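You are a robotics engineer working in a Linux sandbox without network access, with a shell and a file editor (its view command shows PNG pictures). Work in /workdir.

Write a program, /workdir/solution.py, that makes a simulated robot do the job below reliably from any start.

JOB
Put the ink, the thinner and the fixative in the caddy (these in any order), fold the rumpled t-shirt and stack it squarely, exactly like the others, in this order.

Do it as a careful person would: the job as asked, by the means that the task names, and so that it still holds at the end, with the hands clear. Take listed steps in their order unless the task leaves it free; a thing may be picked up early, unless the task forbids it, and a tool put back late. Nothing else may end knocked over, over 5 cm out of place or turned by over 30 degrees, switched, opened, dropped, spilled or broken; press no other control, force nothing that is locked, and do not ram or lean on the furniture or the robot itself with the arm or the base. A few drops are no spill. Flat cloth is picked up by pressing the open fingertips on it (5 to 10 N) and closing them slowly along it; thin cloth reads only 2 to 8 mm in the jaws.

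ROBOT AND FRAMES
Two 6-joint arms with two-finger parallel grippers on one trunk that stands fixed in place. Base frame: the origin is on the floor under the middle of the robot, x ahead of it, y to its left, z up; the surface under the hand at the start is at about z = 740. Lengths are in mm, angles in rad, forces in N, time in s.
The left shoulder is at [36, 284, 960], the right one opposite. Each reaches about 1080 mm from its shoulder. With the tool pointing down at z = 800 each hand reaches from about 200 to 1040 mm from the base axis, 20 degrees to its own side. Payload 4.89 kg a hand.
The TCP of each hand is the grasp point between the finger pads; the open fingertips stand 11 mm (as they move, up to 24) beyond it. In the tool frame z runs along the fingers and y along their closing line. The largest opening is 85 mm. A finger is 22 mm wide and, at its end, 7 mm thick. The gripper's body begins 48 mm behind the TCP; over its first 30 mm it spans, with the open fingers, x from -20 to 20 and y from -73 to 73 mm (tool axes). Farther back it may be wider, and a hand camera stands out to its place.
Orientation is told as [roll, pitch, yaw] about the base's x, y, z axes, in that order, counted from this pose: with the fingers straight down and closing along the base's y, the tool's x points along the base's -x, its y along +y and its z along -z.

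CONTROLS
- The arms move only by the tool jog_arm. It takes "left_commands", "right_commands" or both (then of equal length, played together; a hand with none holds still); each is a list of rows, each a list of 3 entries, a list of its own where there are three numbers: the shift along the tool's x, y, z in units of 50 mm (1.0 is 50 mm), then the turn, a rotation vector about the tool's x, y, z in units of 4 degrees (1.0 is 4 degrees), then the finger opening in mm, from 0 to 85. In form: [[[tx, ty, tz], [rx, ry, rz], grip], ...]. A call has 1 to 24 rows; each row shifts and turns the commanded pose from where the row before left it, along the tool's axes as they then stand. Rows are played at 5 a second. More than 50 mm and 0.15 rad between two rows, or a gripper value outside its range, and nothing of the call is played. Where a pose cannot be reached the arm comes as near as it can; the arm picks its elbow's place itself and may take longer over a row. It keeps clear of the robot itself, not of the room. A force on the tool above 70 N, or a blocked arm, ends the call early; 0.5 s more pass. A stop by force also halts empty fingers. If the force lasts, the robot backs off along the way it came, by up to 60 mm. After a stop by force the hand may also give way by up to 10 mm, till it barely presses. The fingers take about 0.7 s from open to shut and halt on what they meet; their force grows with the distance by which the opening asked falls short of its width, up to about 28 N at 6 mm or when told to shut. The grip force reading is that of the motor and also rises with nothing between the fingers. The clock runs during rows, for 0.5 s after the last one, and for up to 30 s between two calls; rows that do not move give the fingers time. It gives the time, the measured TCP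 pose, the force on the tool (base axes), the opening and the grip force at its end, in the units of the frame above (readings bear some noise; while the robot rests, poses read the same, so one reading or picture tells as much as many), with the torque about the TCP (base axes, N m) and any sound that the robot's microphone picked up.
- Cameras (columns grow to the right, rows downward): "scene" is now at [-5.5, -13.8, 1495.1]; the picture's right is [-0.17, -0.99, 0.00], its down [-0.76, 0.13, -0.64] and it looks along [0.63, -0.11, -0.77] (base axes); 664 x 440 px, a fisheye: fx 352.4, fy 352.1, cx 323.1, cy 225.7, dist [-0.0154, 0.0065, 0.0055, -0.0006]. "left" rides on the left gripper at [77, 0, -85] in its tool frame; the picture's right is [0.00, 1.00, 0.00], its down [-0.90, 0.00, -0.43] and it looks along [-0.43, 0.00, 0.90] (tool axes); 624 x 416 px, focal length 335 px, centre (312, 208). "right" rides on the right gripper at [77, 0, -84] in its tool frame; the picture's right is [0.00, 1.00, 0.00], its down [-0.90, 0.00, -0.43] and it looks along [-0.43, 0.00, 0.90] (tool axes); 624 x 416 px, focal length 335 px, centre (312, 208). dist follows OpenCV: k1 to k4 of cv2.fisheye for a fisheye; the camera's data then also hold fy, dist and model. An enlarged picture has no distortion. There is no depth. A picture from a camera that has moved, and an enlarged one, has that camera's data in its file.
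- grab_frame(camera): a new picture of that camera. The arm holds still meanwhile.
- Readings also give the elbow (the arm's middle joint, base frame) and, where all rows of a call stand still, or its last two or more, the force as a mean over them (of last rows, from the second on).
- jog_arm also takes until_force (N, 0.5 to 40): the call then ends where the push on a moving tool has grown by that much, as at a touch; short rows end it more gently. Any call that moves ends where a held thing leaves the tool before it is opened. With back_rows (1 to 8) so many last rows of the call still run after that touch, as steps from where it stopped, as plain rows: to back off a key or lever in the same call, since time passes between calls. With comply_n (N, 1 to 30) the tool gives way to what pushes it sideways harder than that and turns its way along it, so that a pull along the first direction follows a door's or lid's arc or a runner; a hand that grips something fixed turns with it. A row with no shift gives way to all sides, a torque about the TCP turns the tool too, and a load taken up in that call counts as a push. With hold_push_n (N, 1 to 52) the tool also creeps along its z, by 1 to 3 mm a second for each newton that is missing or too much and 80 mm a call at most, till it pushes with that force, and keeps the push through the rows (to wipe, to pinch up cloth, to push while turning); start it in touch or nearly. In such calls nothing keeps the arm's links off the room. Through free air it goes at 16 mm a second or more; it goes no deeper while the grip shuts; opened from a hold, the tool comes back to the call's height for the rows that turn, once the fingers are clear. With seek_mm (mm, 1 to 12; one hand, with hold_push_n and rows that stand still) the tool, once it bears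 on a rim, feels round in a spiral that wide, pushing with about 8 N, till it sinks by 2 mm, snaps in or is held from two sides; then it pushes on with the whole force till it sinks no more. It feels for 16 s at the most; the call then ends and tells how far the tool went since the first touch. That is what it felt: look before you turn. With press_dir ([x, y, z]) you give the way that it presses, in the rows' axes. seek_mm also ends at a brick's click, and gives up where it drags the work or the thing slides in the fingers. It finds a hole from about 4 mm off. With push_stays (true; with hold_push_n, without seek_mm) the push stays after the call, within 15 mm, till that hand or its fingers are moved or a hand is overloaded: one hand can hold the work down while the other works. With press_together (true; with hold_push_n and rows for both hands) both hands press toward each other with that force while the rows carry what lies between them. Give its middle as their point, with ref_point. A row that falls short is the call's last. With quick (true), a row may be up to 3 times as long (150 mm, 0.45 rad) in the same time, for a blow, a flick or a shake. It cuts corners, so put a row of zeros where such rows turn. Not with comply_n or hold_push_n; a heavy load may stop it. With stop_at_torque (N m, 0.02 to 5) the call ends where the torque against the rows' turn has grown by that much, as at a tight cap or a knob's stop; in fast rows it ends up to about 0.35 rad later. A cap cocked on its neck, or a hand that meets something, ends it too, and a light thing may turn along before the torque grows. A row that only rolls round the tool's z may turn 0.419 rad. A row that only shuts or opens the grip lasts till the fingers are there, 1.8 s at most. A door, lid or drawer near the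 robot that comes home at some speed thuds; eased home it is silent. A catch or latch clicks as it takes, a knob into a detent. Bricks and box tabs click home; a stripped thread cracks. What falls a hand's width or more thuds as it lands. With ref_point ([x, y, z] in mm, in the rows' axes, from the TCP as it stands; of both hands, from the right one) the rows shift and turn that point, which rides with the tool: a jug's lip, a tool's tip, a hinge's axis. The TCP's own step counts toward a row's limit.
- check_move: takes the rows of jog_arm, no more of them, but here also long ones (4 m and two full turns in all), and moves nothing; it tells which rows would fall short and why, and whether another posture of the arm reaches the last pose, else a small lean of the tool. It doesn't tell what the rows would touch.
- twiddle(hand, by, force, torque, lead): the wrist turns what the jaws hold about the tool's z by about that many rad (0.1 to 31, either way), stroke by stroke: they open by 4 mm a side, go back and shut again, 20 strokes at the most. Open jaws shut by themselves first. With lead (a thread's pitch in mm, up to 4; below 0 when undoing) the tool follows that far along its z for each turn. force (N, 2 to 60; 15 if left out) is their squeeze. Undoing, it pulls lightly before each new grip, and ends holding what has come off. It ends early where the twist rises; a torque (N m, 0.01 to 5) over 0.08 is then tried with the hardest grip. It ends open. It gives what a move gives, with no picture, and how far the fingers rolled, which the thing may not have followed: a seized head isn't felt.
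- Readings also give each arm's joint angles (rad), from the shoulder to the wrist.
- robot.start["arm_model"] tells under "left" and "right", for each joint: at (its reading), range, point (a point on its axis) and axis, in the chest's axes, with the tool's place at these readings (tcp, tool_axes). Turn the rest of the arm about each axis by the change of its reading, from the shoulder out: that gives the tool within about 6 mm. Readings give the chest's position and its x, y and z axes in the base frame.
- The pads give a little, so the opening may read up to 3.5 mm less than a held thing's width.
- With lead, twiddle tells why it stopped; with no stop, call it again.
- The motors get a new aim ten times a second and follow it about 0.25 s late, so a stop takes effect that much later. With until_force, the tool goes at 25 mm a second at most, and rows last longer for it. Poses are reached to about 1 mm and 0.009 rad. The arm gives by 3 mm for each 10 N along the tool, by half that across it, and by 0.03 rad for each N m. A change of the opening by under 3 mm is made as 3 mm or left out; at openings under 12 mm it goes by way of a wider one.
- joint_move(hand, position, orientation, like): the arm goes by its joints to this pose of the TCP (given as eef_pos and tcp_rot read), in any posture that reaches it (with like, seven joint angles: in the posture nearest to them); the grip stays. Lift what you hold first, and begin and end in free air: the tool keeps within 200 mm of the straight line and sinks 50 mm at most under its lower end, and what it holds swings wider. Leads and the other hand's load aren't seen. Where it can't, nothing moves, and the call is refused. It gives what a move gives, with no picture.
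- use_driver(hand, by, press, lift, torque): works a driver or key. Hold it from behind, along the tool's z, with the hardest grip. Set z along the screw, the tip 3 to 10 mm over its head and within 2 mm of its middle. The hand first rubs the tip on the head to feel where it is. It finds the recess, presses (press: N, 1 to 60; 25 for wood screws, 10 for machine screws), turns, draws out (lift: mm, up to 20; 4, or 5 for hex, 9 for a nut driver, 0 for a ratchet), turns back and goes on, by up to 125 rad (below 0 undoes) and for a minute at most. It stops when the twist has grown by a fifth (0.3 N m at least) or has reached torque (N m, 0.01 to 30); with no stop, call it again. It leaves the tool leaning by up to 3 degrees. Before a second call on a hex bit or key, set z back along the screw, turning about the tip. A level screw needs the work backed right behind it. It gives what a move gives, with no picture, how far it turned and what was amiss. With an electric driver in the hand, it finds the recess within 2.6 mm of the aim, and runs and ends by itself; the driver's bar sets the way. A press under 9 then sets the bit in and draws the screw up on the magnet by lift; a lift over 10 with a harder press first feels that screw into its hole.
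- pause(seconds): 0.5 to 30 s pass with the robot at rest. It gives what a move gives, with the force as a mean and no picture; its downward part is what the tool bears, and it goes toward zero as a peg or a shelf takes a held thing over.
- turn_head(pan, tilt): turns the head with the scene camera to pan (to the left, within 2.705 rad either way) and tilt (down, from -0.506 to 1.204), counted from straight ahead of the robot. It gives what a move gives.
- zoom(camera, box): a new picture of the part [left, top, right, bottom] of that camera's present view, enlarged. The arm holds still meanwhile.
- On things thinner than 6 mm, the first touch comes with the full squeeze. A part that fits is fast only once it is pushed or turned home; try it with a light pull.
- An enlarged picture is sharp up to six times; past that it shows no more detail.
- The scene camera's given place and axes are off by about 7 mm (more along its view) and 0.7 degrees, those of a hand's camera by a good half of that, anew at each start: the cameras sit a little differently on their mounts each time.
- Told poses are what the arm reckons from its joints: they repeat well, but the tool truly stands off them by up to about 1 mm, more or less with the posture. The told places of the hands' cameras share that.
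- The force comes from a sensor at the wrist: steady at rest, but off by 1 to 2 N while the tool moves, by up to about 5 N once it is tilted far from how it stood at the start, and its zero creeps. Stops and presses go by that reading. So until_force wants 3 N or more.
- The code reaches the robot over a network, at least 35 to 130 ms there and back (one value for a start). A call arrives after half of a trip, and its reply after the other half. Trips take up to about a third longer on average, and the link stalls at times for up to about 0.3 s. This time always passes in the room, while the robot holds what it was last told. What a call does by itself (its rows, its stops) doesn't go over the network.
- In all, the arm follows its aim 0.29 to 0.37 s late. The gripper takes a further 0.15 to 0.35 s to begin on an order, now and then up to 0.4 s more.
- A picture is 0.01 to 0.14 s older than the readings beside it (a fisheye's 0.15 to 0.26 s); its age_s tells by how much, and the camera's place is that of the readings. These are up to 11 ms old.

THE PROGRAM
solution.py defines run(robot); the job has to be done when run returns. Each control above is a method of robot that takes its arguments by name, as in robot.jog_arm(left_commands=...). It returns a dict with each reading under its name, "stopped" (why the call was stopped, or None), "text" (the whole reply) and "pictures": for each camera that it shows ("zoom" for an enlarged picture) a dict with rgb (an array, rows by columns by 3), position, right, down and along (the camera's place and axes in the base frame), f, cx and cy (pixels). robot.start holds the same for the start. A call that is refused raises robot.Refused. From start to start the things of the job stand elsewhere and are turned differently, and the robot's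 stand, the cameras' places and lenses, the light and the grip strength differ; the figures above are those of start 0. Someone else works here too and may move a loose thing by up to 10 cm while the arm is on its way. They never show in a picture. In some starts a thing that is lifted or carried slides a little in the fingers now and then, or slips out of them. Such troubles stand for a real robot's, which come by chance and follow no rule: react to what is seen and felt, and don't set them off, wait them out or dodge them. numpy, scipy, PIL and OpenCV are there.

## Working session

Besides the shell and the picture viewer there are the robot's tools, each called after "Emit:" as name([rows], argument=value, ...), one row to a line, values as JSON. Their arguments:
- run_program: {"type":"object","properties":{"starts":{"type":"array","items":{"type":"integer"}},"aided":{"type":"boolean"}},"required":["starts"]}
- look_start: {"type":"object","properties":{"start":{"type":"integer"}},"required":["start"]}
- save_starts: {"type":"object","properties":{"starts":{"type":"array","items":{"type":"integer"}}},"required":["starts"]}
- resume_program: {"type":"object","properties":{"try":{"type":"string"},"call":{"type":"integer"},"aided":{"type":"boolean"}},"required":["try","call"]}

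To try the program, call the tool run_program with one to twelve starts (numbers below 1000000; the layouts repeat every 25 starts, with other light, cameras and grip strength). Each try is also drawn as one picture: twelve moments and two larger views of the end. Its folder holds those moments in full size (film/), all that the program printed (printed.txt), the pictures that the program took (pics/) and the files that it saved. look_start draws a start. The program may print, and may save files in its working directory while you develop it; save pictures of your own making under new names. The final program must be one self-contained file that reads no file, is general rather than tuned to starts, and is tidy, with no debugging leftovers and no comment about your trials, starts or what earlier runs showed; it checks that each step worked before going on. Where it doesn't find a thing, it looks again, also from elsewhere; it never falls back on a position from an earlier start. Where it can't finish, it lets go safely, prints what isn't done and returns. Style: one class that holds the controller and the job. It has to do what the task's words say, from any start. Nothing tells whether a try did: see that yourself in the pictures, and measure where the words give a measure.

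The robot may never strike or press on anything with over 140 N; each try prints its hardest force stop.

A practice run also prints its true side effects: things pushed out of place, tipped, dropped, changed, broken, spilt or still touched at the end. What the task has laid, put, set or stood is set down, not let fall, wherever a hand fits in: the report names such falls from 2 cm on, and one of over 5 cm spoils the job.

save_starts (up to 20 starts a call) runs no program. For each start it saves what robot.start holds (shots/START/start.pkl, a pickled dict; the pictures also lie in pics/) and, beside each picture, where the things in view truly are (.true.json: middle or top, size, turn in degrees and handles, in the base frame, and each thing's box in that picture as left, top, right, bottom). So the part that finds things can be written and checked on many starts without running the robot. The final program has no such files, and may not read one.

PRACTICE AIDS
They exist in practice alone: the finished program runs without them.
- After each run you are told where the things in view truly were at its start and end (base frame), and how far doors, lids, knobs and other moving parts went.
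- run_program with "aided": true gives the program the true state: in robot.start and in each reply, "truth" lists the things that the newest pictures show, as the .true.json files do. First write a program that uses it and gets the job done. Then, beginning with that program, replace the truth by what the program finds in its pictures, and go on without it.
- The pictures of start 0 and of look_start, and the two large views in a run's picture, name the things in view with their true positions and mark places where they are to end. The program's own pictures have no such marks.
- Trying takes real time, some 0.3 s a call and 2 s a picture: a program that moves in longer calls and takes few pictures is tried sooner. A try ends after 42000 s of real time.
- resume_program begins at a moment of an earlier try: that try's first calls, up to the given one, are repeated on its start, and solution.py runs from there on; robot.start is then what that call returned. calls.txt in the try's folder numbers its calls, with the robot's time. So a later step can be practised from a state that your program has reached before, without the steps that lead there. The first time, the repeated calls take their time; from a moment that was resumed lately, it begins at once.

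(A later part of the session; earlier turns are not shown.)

Emit:
run_program(starts=[307,310,311,322,327,330,336,346,348,352,355,371], aided=true)

```text
start 307: the program ran to its end; ended at 386 s after 212 calls; force stops 0; side effects: none; picture: runs/023_start307/film.png
truly, at the start (base frame, mm): ink middle [862.0, -173.0, 777.0], turned -167.0 degrees; paint caddy top [801.0, -431.0, 744.0], turned -66.0 degrees; thinner middle [674.0, -201.0, 777.0], turned -98.0 degrees; fixative middle [741.0, -113.0, 777.0], turned 41.0 degrees; painted t-shirt middle [973.0, -375.0, 772.0], its own corners (two of the hem, then the upper outer ends) [[894.0, -373.0, 741.0], [966.0, -371.0, 741.0], [1013.0, -478.0, 741.0], [925.0, -294.0, 741.0]], the middle of its top edge [1054.0, -405.0, 745.0], 20% lying open; folded white t-shirt middle [492.0, -386.0, 771.0], turned -87.0 degrees; folded white t-shirt middle [502.0, -381.0, 750.0], turned -90.0 degrees; caddy middle [801.0, -431.0, 757.0], turned -66.0 degrees
truly, at the end (base frame, mm): ink middle [800.0, -429.0, 781.0], turned -166.0 degrees; paint caddy top [801.0, -431.0, 744.0], turned -66.0 degrees; thinner middle [820.0, -474.0, 781.0], turned -98.0 degrees; fixative middle [779.0, -382.0, 781.0], turned 41.0 degrees; painted t-shirt middle [473.0, -388.0, 794.0], its own corners (two of the hem, then the upper outer ends) [[552.0, -358.0, 792.0], [560.0, -436.0, 786.0], [509.0, -343.0, 807.0], [502.0, -396.0, 794.0]], the middle of its top edge [596.0, -377.0, 783.0], 30% lying open; folded white t-shirt middle [492.0, -386.0, 771.0], turned -87.0 degrees; folded white t-shirt middle [502.0, -381.0, 750.0], turned -90.0 degrees
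fault 19
end 386 2815

start 310: the program ran to its end; ended at 335 s after 179 calls; force stops 0; side effects: none; picture: runs/023_start310/film.png
truly, at the start (base frame, mm): ink middle [630.0, 13.0, 777.0], turned 30.0 degrees; paint caddy top [700.0, -126.0, 744.0], turned -93.0 degrees; thinner middle [464.0, 138.0, 777.0], turned 39.0 degrees; fixative middle [675.0, 143.0, 777.0], turned 46.0 degrees; painted t-shirt middle [844.0, 2.0, 772.0], its own corners (two of the hem, then the upper outer ends) [[766.0, 15.0, 741.0], [838.0, 8.0, 741.0], [870.0, -105.0, 741.0], [807.0, 90.0, 741.0]], the middle of its top edge [921.0, -38.0, 745.0], 21% lying open; folded white t-shirt middle [401.0, -61.0, 771.0], turned -90.0 degrees; folded white t-shirt middle [411.0, -58.0, 750.0], turned -92.0 degrees; caddy middle [700.0, -126.0, 757.0], turned -93.0 degrees
truly, at the end (base frame, mm): ink middle [696.0, -174.0, 781.0], turned 30.0 degrees; paint caddy top [700.0, -126.0, 744.0], turned -93.0 degrees; thinner middle [701.0, -75.0, 781.0], turned 39.0 degrees; fixative middle [698.0, -123.0, 781.0], turned 45.0 degrees; painted t-shirt middle [393.0, -58.0, 797.0], its own corners (two of the hem, then the upper outer ends) [[487.0, 8.0, 783.0], [464.0, -84.0, 801.0], [424.0, -8.0, 802.0], [415.0, -95.0, 803.0]], the middle of its top edge [514.0, -81.0, 783.0], 27% lying open
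fault 11
end 335 2260

start 311: the program ran to its end; ended at 354 s after 180 calls; force stops 0; side effects: none; picture: runs/023_start311/film.png
truly, at the start (base frame, mm): ink middle [348.0, 46.0, 777.0], turned -155.0 degrees; paint caddy top [590.0, 128.0, 744.0], turned -38.0 degrees; thinner middle [402.0, 96.0, 777.0], turned 166.0 degrees; fixative middle [436.0, 5.0, 777.0], turned -1.0 degrees; painted t-shirt middle [816.0, -136.0, 772.0], its own corners (two of the hem, then the upper outer ends) [[739.0, -118.0, 741.0], [811.0, -130.0, 741.0], [836.0, -244.0, 741.0], [785.0, -47.0, 741.0]], the middle of its top edge [891.0, -181.0, 745.0], 21% lying open; caddy middle [590.0, 128.0, 757.0], turned -38.0 degrees; folded white t-shirt middle [387.0, -160.0, 771.0], turned -91.0 degrees; folded white t-shirt middle [397.0, -158.0, 750.0], turned -94.0 degrees
truly, at the end (base frame, mm): ink middle [549.0, 159.0, 781.0], turned -155.0 degrees; paint caddy top [590.0, 128.0, 744.0], turned -38.0 degrees; thinner middle [626.0, 98.0, 781.0], turned -118.0 degrees; fixative middle [589.0, 128.0, 781.0], turned -1.0 degrees; painted t-shirt middle [371.0, -158.0, 797.0], its own corners (two of the hem, then the upper outer ends) [[463.0, -138.0, 790.0], [459.0, -202.0, 788.0], [389.0, -137.0, 797.0], [392.0, -194.0, 796.0]], the middle of its top edge [485.0, -159.0, 783.0], 25% lying open; folded white t-shirt middle [387.0, -160.0, 771.0], turned -91.0 degrees
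fault 4
end 354 2237

start 322: the program ran to its end; ended at 346 s after 179 calls; force stops 0; side effects: none; picture: runs/023_start322/film.png
truly, at the start (base frame, mm): ink middle [670.0, -42.0, 777.0], turned 1.0 degrees; paint caddy top [568.0, -85.0, 744.0], turned -82.0 degrees; thinner middle [395.0, 210.0, 777.0], turned -37.0 degrees; fixative middle [613.0, 183.0, 777.0], turned 42.0 degrees; painted t-shirt middle [773.0, -53.0, 772.0], its own corners (two of the hem, then the upper outer ends) [[695.0, -36.0, 741.0], [767.0, -47.0, 741.0], [794.0, -161.0, 741.0], [740.0, 36.0, 741.0]], the middle of its top edge [847.0, -97.0, 745.0], 21% lying open; caddy middle [568.0, -85.0, 757.0], turned -82.0 degrees; folded white t-shirt middle [353.0, -60.0, 771.0], turned -89.0 degrees; folded white t-shirt middle [363.0, -56.0, 750.0], turned -91.0 degrees
truly, at the end (base frame, mm): ink middle [573.0, -132.0, 781.0], turned 1.0 degrees; paint caddy top [568.0, -85.0, 744.0], turned -82.0 degrees; thinner middle [560.0, -46.0, 781.0], turned -36.0 degrees; fixative middle [568.0, -97.0, 781.0], turned 44.0 degrees; painted t-shirt middle [334.0, -62.0, 796.0], its own corners (two of the hem, then the upper outer ends) [[420.0, -14.0, 788.0], [435.0, -94.0, 787.0], [360.0, -19.0, 794.0], [356.0, -103.0, 792.0]], the middle of its top edge [451.0, -56.0, 784.0], 26% lying open
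fault 14
end 346 2434

start 327: the program ran to its end; ended at 900 s after 431 calls; force stops 0; side effects: shirt is still touched; picture: runs/023_start327/film.png
truly, at the start (base frame, mm): ink middle [734.0, 31.0, 777.0], turned -128.0 degrees; paint caddy top [726.0, -193.0, 744.0], turned 44.0 degrees; thinner middle [661.0, -76.0, 777.0], turned -64.0 degrees; fixative middle [847.0, -31.0, 777.0], turned -96.0 degrees; painted t-shirt middle [867.0, -319.0, 772.0], its own corners (two of the hem, then the upper outer ends) [[802.0, -273.0, 741.0], [864.0, -311.0, 741.0], [844.0, -427.0, 741.0], [871.0, -224.0, 741.0]], the middle of its top edge [918.0, -388.0, 745.0], 20% lying open; folded white t-shirt middle [515.0, 27.0, 771.0], turned -132.0 degrees; folded white t-shirt middle [527.0, 23.0, 750.0], turned -135.0 degrees; caddy middle [726.0, -193.0, 757.0], turned 44.0 degrees
truly, at the end (base frame, mm): ink middle [763.0, -155.0, 781.0], turned -128.0 degrees; paint caddy top [726.0, -193.0, 744.0], turned 43.0 degrees; thinner middle [691.0, -227.0, 781.0], turned -18.0 degrees; fixative middle [725.0, -191.0, 781.0], turned -96.0 degrees; painted t-shirt middle [810.0, 108.0, 747.0], its own corners (two of the hem, then the upper outer ends) [[844.0, -53.0, 741.0], [1039.0, 141.0, 754.0], [744.0, 325.0, 773.0], [682.0, -28.0, 744.0]], the middle of its top edge [631.0, 147.0, 742.0], 74% lying open; caddy middle [726.0, -193.0, 757.0], turned 43.0 degrees; folded white t-shirt middle [527.0, 23.0, 750.0], turned -135.0 degrees; folded white t-shirt middle [515.0, 27.0, 771.0], turned -132.0 degrees
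Setback at 337 s: no room for the hands.
Setback at 572 s: the first side is rolled up.
Setback at 675 s: no room for the hands.
cut
end 900 4534

start 330: the program ran to its end; ended at 357 s after 181 calls; force stops 0; side effects: none; picture: runs/023_start330/film.png
truly, at the start (base frame, mm): ink middle [717.0, 174.0, 777.0], turned -96.0 degrees; paint caddy top [518.0, 150.0, 744.0], turned -156.0 degrees; thinner middle [662.0, 119.0, 777.0], turned -97.0 degrees; fixative middle [629.0, -90.0, 777.0], turned 145.0 degrees; painted t-shirt middle [833.0, -3.0, 772.0], its own corners (two of the hem, then the upper outer ends) [[756.0, -20.0, 741.0], [826.0, -1.0, 741.0], [898.0, -93.0, 741.0], [767.0, 64.0, 741.0]], the middle of its top edge [920.0, -12.0, 745.0], 20% lying open; folded white t-shirt middle [409.0, -93.0, 771.0], turned -92.0 degrees; folded white t-shirt middle [419.0, -92.0, 750.0], turned -95.0 degrees; caddy middle [518.0, 150.0, 757.0], turned -156.0 degrees
truly, at the end (base frame, mm): ink middle [516.0, 150.0, 781.0], turned -97.0 degrees; thinner middle [469.0, 129.0, 781.0], turned -101.0 degrees; fixative middle [560.0, 170.0, 781.0], turned 147.0 degrees; painted t-shirt middle [391.0, -88.0, 799.0], its own corners (two of the hem, then the upper outer ends) [[485.0, -34.0, 800.0], [479.0, -111.0, 788.0], [425.0, -66.0, 797.0], [410.0, -140.0, 798.0]], the middle of its top edge [504.0, -95.0, 784.0], 24% lying open
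fault 4
end 357 2277

start 336: the program ran to its end; ended at 371 s after 180 calls; force stops 0; side effects: none; picture: runs/023_start336/film.png
truly, at the start (base frame, mm): ink middle [348.0, 46.0, 777.0], turned -155.0 degrees; paint caddy top [590.0, 128.0, 744.0], turned -38.0 degrees; thinner middle [402.0, 96.0, 777.0], turned 166.0 degrees; fixative middle [436.0, 5.0, 777.0], turned -1.0 degrees; painted t-shirt middle [816.0, -136.0, 772.0], its own corners (two of the hem, then the upper outer ends) [[739.0, -118.0, 741.0], [811.0, -130.0, 741.0], [836.0, -244.0, 741.0], [785.0, -47.0, 741.0]], the middle of its top edge [891.0, -181.0, 745.0], 21% lying open; caddy middle [590.0, 128.0, 757.0], turned -38.0 degrees; folded white t-shirt middle [387.0, -160.0, 771.0], turned -91.0 degrees; folded white t-shirt middle [397.0, -158.0, 750.0], turned -94.0 degrees
truly, at the end (base frame, mm): ink middle [549.0, 160.0, 781.0], turned -155.0 degrees; paint caddy top [590.0, 128.0, 744.0], turned -38.0 degrees; thinner middle [630.0, 96.0, 781.0], turned -135.0 degrees; fixative middle [589.0, 129.0, 781.0], turned 0.0 degrees; painted t-shirt middle [386.0, -158.0, 796.0], its own corners (two of the hem, then the upper outer ends) [[483.0, -119.0, 792.0], [465.0, -209.0, 788.0], [431.0, -133.0, 799.0], [419.0, -196.0, 798.0]], the middle of its top edge [503.0, -154.0, 782.0], 27% lying open; folded white t-shirt middle [387.0, -160.0, 771.0], turned -91.0 degrees
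fault 14
end 371 2422

start 346: the program ran to its end; ended at 638 s after 332 calls; force stops 0; side effects: none; picture: runs/023_start346/film.png
truly, at the start (base frame, mm): ink middle [713.0, -131.0, 777.0], turned -23.0 degrees; paint caddy top [666.0, -289.0, 744.0], turned -105.0 degrees; thinner middle [888.0, -80.0, 777.0], turned -55.0 degrees; fixative middle [738.0, 57.0, 777.0], turned 138.0 degrees; painted t-shirt middle [887.0, -342.0, 772.0], its own corners (two of the hem, then the upper outer ends) [[820.0, -301.0, 741.0], [884.0, -335.0, 741.0], [871.0, -451.0, 741.0], [886.0, -248.0, 741.0]], the middle of its top edge [943.0, -408.0, 745.0], 20% lying open; folded white t-shirt middle [486.0, -82.0, 771.0], turned -133.0 degrees; caddy middle [666.0, -289.0, 757.0], turned -105.0 degrees; folded white t-shirt middle [497.0, -86.0, 750.0], turned -135.0 degrees
truly, at the end (base frame, mm): ink middle [652.0, -333.0, 781.0], turned -28.0 degrees; paint caddy top [666.0, -289.0, 744.0], turned -105.0 degrees; thinner middle [666.0, -284.0, 781.0], turned -54.0 degrees; fixative middle [678.0, -236.0, 781.0], turned 138.0 degrees; painted t-shirt middle [469.0, -76.0, 794.0], its own corners (two of the hem, then the upper outer ends) [[595.0, -50.0, 776.0], [444.0, -174.0, 779.0], [499.0, -114.0, 785.0], [508.0, -106.0, 798.0]], the middle of its top edge [569.0, -166.0, 785.0], 33% lying open
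Setback at 351 s: the cloth slipped out.
fault 31
Not done: the t-shirt is not neatly folded and stacked (out of time).
end 638 3660

start 348: the program ran to its end; ended at 354 s after 195 calls; force stops 0; side effects: none; picture: runs/023_start348/film.png
truly, at the start (base frame, mm): ink middle [642.0, -89.0, 777.0], turned -151.0 degrees; paint caddy top [615.0, -313.0, 744.0], turned -113.0 degrees; thinner middle [861.0, -222.0, 777.0], turned 132.0 degrees; fixative middle [742.0, -217.0, 777.0], turned 123.0 degrees; painted t-shirt middle [820.0, -411.0, 772.0], its own corners (two of the hem, then the upper outer ends) [[752.0, -370.0, 741.0], [816.0, -404.0, 741.0], [803.0, -521.0, 741.0], [819.0, -317.0, 741.0]], the middle of its top edge [875.0, -478.0, 745.0], 21% lying open; caddy middle [615.0, -313.0, 757.0], turned -113.0 degrees; folded white t-shirt middle [419.0, -150.0, 771.0], turned -134.0 degrees; folded white t-shirt middle [429.0, -155.0, 750.0], turned -136.0 degrees
truly, at the end (base frame, mm): ink middle [619.0, -314.0, 781.0], turned -150.0 degrees; paint caddy top [615.0, -313.0, 744.0], turned -113.0 degrees; thinner middle [640.0, -267.0, 781.0], turned 132.0 degrees; fixative middle [598.0, -359.0, 781.0], turned 122.0 degrees; painted t-shirt middle [407.0, -145.0, 795.0], its own corners (two of the hem, then the upper outer ends) [[495.0, -196.0, 795.0], [437.0, -234.0, 789.0], [455.0, -138.0, 795.0], [382.0, -179.0, 799.0]], the middle of its top edge [492.0, -235.0, 783.0], 27% lying open; caddy middle [615.0, -313.0, 757.0], turned -113.0 degrees; folded white t-shirt middle [419.0, -150.0, 771.0], turned -134.0 degrees
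fault 8
end 354 2365

start 352: the program ran to its end; ended at 903 s after 446 calls; force stops 0; side effects: none; picture: runs/023_start352/film.png
truly, at the start (base frame, mm): ink middle [734.0, 31.0, 777.0], turned -128.0 degrees; paint caddy top [726.0, -192.0, 744.0], turned 44.0 degrees; thinner middle [661.0, -76.0, 777.0], turned -64.0 degrees; fixative middle [847.0, -31.0, 777.0], turned -96.0 degrees; painted t-shirt middle [867.0, -318.0, 772.0], its own corners (two of the hem, then the upper outer ends) [[802.0, -273.0, 741.0], [864.0, -311.0, 741.0], [844.0, -426.0, 741.0], [871.0, -224.0, 741.0]], the middle of its top edge [918.0, -388.0, 745.0], 20% lying open; folded white t-shirt middle [515.0, 27.0, 771.0], turned -132.0 degrees; folded white t-shirt middle [527.0, 24.0, 750.0], turned -135.0 degrees
truly, at the end (base frame, mm): ink middle [764.0, -159.0, 781.0], turned -128.0 degrees; paint caddy top [726.0, -192.0, 744.0], turned 44.0 degrees; thinner middle [693.0, -226.0, 781.0], turned -64.0 degrees; fixative middle [730.0, -191.0, 781.0], turned -96.0 degrees; painted t-shirt middle [862.0, 96.0, 745.0], its own corners (two of the hem, then the upper outer ends) [[997.0, -35.0, 758.0], [784.0, -125.0, 745.0], [615.0, 140.0, 746.0], [955.0, 257.0, 754.0]], the middle of its top edge [819.0, 288.0, 742.0], 86% lying open; folded white t-shirt middle [515.0, 27.0, 771.0], turned -132.0 degrees; caddy middle [726.0, -192.0, 757.0], turned 44.0 degrees; folded white t-shirt middle [527.0, 24.0, 750.0], turned -135.0 degrees
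Setback at 331 s: the collar is off the middle.
Setback at 758 s: no room for the hands.
Setback at 801 s: no room for the hands.
cut
end 903 4314

start 355: the program ran to its end; ended at 695 s after 341 calls; force stops 0; side effects: none; picture: runs/023_start355/film.png
truly, at the start (base frame, mm): ink middle [717.0, 174.0, 777.0], turned -96.0 degrees; paint caddy top [518.0, 150.0, 744.0], turned -156.0 degrees; thinner middle [662.0, 119.0, 777.0], turned -97.0 degrees; fixative middle [629.0, -90.0, 777.0], turned 145.0 degrees; painted t-shirt middle [833.0, -3.0, 772.0], its own corners (two of the hem, then the upper outer ends) [[756.0, -20.0, 741.0], [826.0, -1.0, 741.0], [898.0, -93.0, 741.0], [767.0, 64.0, 741.0]], the middle of its top edge [920.0, -12.0, 745.0], 20% lying open; caddy middle [518.0, 150.0, 757.0], turned -156.0 degrees; folded white t-shirt middle [409.0, -93.0, 771.0], turned -92.0 degrees; folded white t-shirt middle [419.0, -92.0, 750.0], turned -95.0 degrees
truly, at the end (base frame, mm): ink middle [517.0, 150.0, 781.0], turned -96.0 degrees; thinner middle [470.0, 130.0, 781.0], turned -111.0 degrees; fixative middle [562.0, 172.0, 781.0], turned 145.0 degrees; painted t-shirt middle [391.0, -109.0, 796.0], its own corners (two of the hem, then the upper outer ends) [[477.0, -112.0, 798.0], [455.0, -190.0, 777.0], [399.0, -118.0, 791.0], [437.0, -74.0, 799.0]], the middle of its top edge [507.0, -119.0, 783.0], 27% lying open
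fault 29
fault 23
end 695 4314

start 371: the program ran to its end; ended at 426 s after 222 calls; force stops 0; side effects: none; picture: runs/023_start371/film.png
truly, at the start (base frame, mm): ink middle [713.0, -131.0, 777.0], turned -23.0 degrees; paint caddy top [666.0, -289.0, 744.0], turned -105.0 degrees; thinner middle [888.0, -80.0, 777.0], turned -55.0 degrees; fixative middle [738.0, 57.0, 777.0], turned 138.0 degrees; painted t-shirt middle [887.0, -342.0, 772.0], its own corners (two of the hem, then the upper outer ends) [[820.0, -301.0, 741.0], [884.0, -335.0, 741.0], [871.0, -451.0, 741.0], [886.0, -248.0, 741.0]], the middle of its top edge [943.0, -408.0, 745.0], 20% lying open; folded white t-shirt middle [486.0, -82.0, 771.0], turned -133.0 degrees; folded white t-shirt middle [497.0, -86.0, 750.0], turned -135.0 degrees; caddy middle [666.0, -289.0, 757.0], turned -105.0 degrees
truly, at the end (base frame, mm): ink middle [651.0, -335.0, 781.0], turned -24.0 degrees; paint caddy top [666.0, -289.0, 744.0], turned -105.0 degrees; thinner middle [666.0, -285.0, 781.0], turned -55.0 degrees; fixative middle [678.0, -237.0, 781.0], turned 136.0 degrees; painted t-shirt middle [478.0, -83.0, 796.0], its own corners (two of the hem, then the upper outer ends) [[603.0, -89.0, 785.0], [471.0, -165.0, 788.0], [514.0, -103.0, 791.0], [477.0, -134.0, 801.0]], the middle of its top edge [568.0, -167.0, 782.0], 31% lying open
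fault 24
end 426 2732
```

```bash
cd /workdir && ls runs | tail -20 && ls && wc -l src/*.py
```

```text
023_start311
023_start322
023_start327
023_start330
023_start336
023_start346
023_start348
023_start352
023_start355
023_start371
sol_011.py
sol_014.py
sol_016.py
sol_017.py
sol_018.py
sol_019.py
sol_020.py
sol_021.py
sol_022.py
sol_023.py
exp
pics
runs
shots
solution.py
src
start0
tools
view
  342 src/1_motion.py
  264 src/2_vision.py
  178 src/3_bottles.py
  718 src/4_shirt.py
 1502 total
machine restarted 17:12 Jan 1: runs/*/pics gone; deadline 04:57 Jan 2
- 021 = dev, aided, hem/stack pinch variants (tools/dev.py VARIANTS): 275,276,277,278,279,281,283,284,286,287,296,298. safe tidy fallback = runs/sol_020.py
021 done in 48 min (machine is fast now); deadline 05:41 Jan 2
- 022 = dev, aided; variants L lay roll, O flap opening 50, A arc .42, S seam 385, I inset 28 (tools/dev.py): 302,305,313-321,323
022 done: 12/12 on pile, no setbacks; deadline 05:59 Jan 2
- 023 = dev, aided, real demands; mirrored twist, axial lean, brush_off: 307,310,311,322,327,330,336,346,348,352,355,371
```

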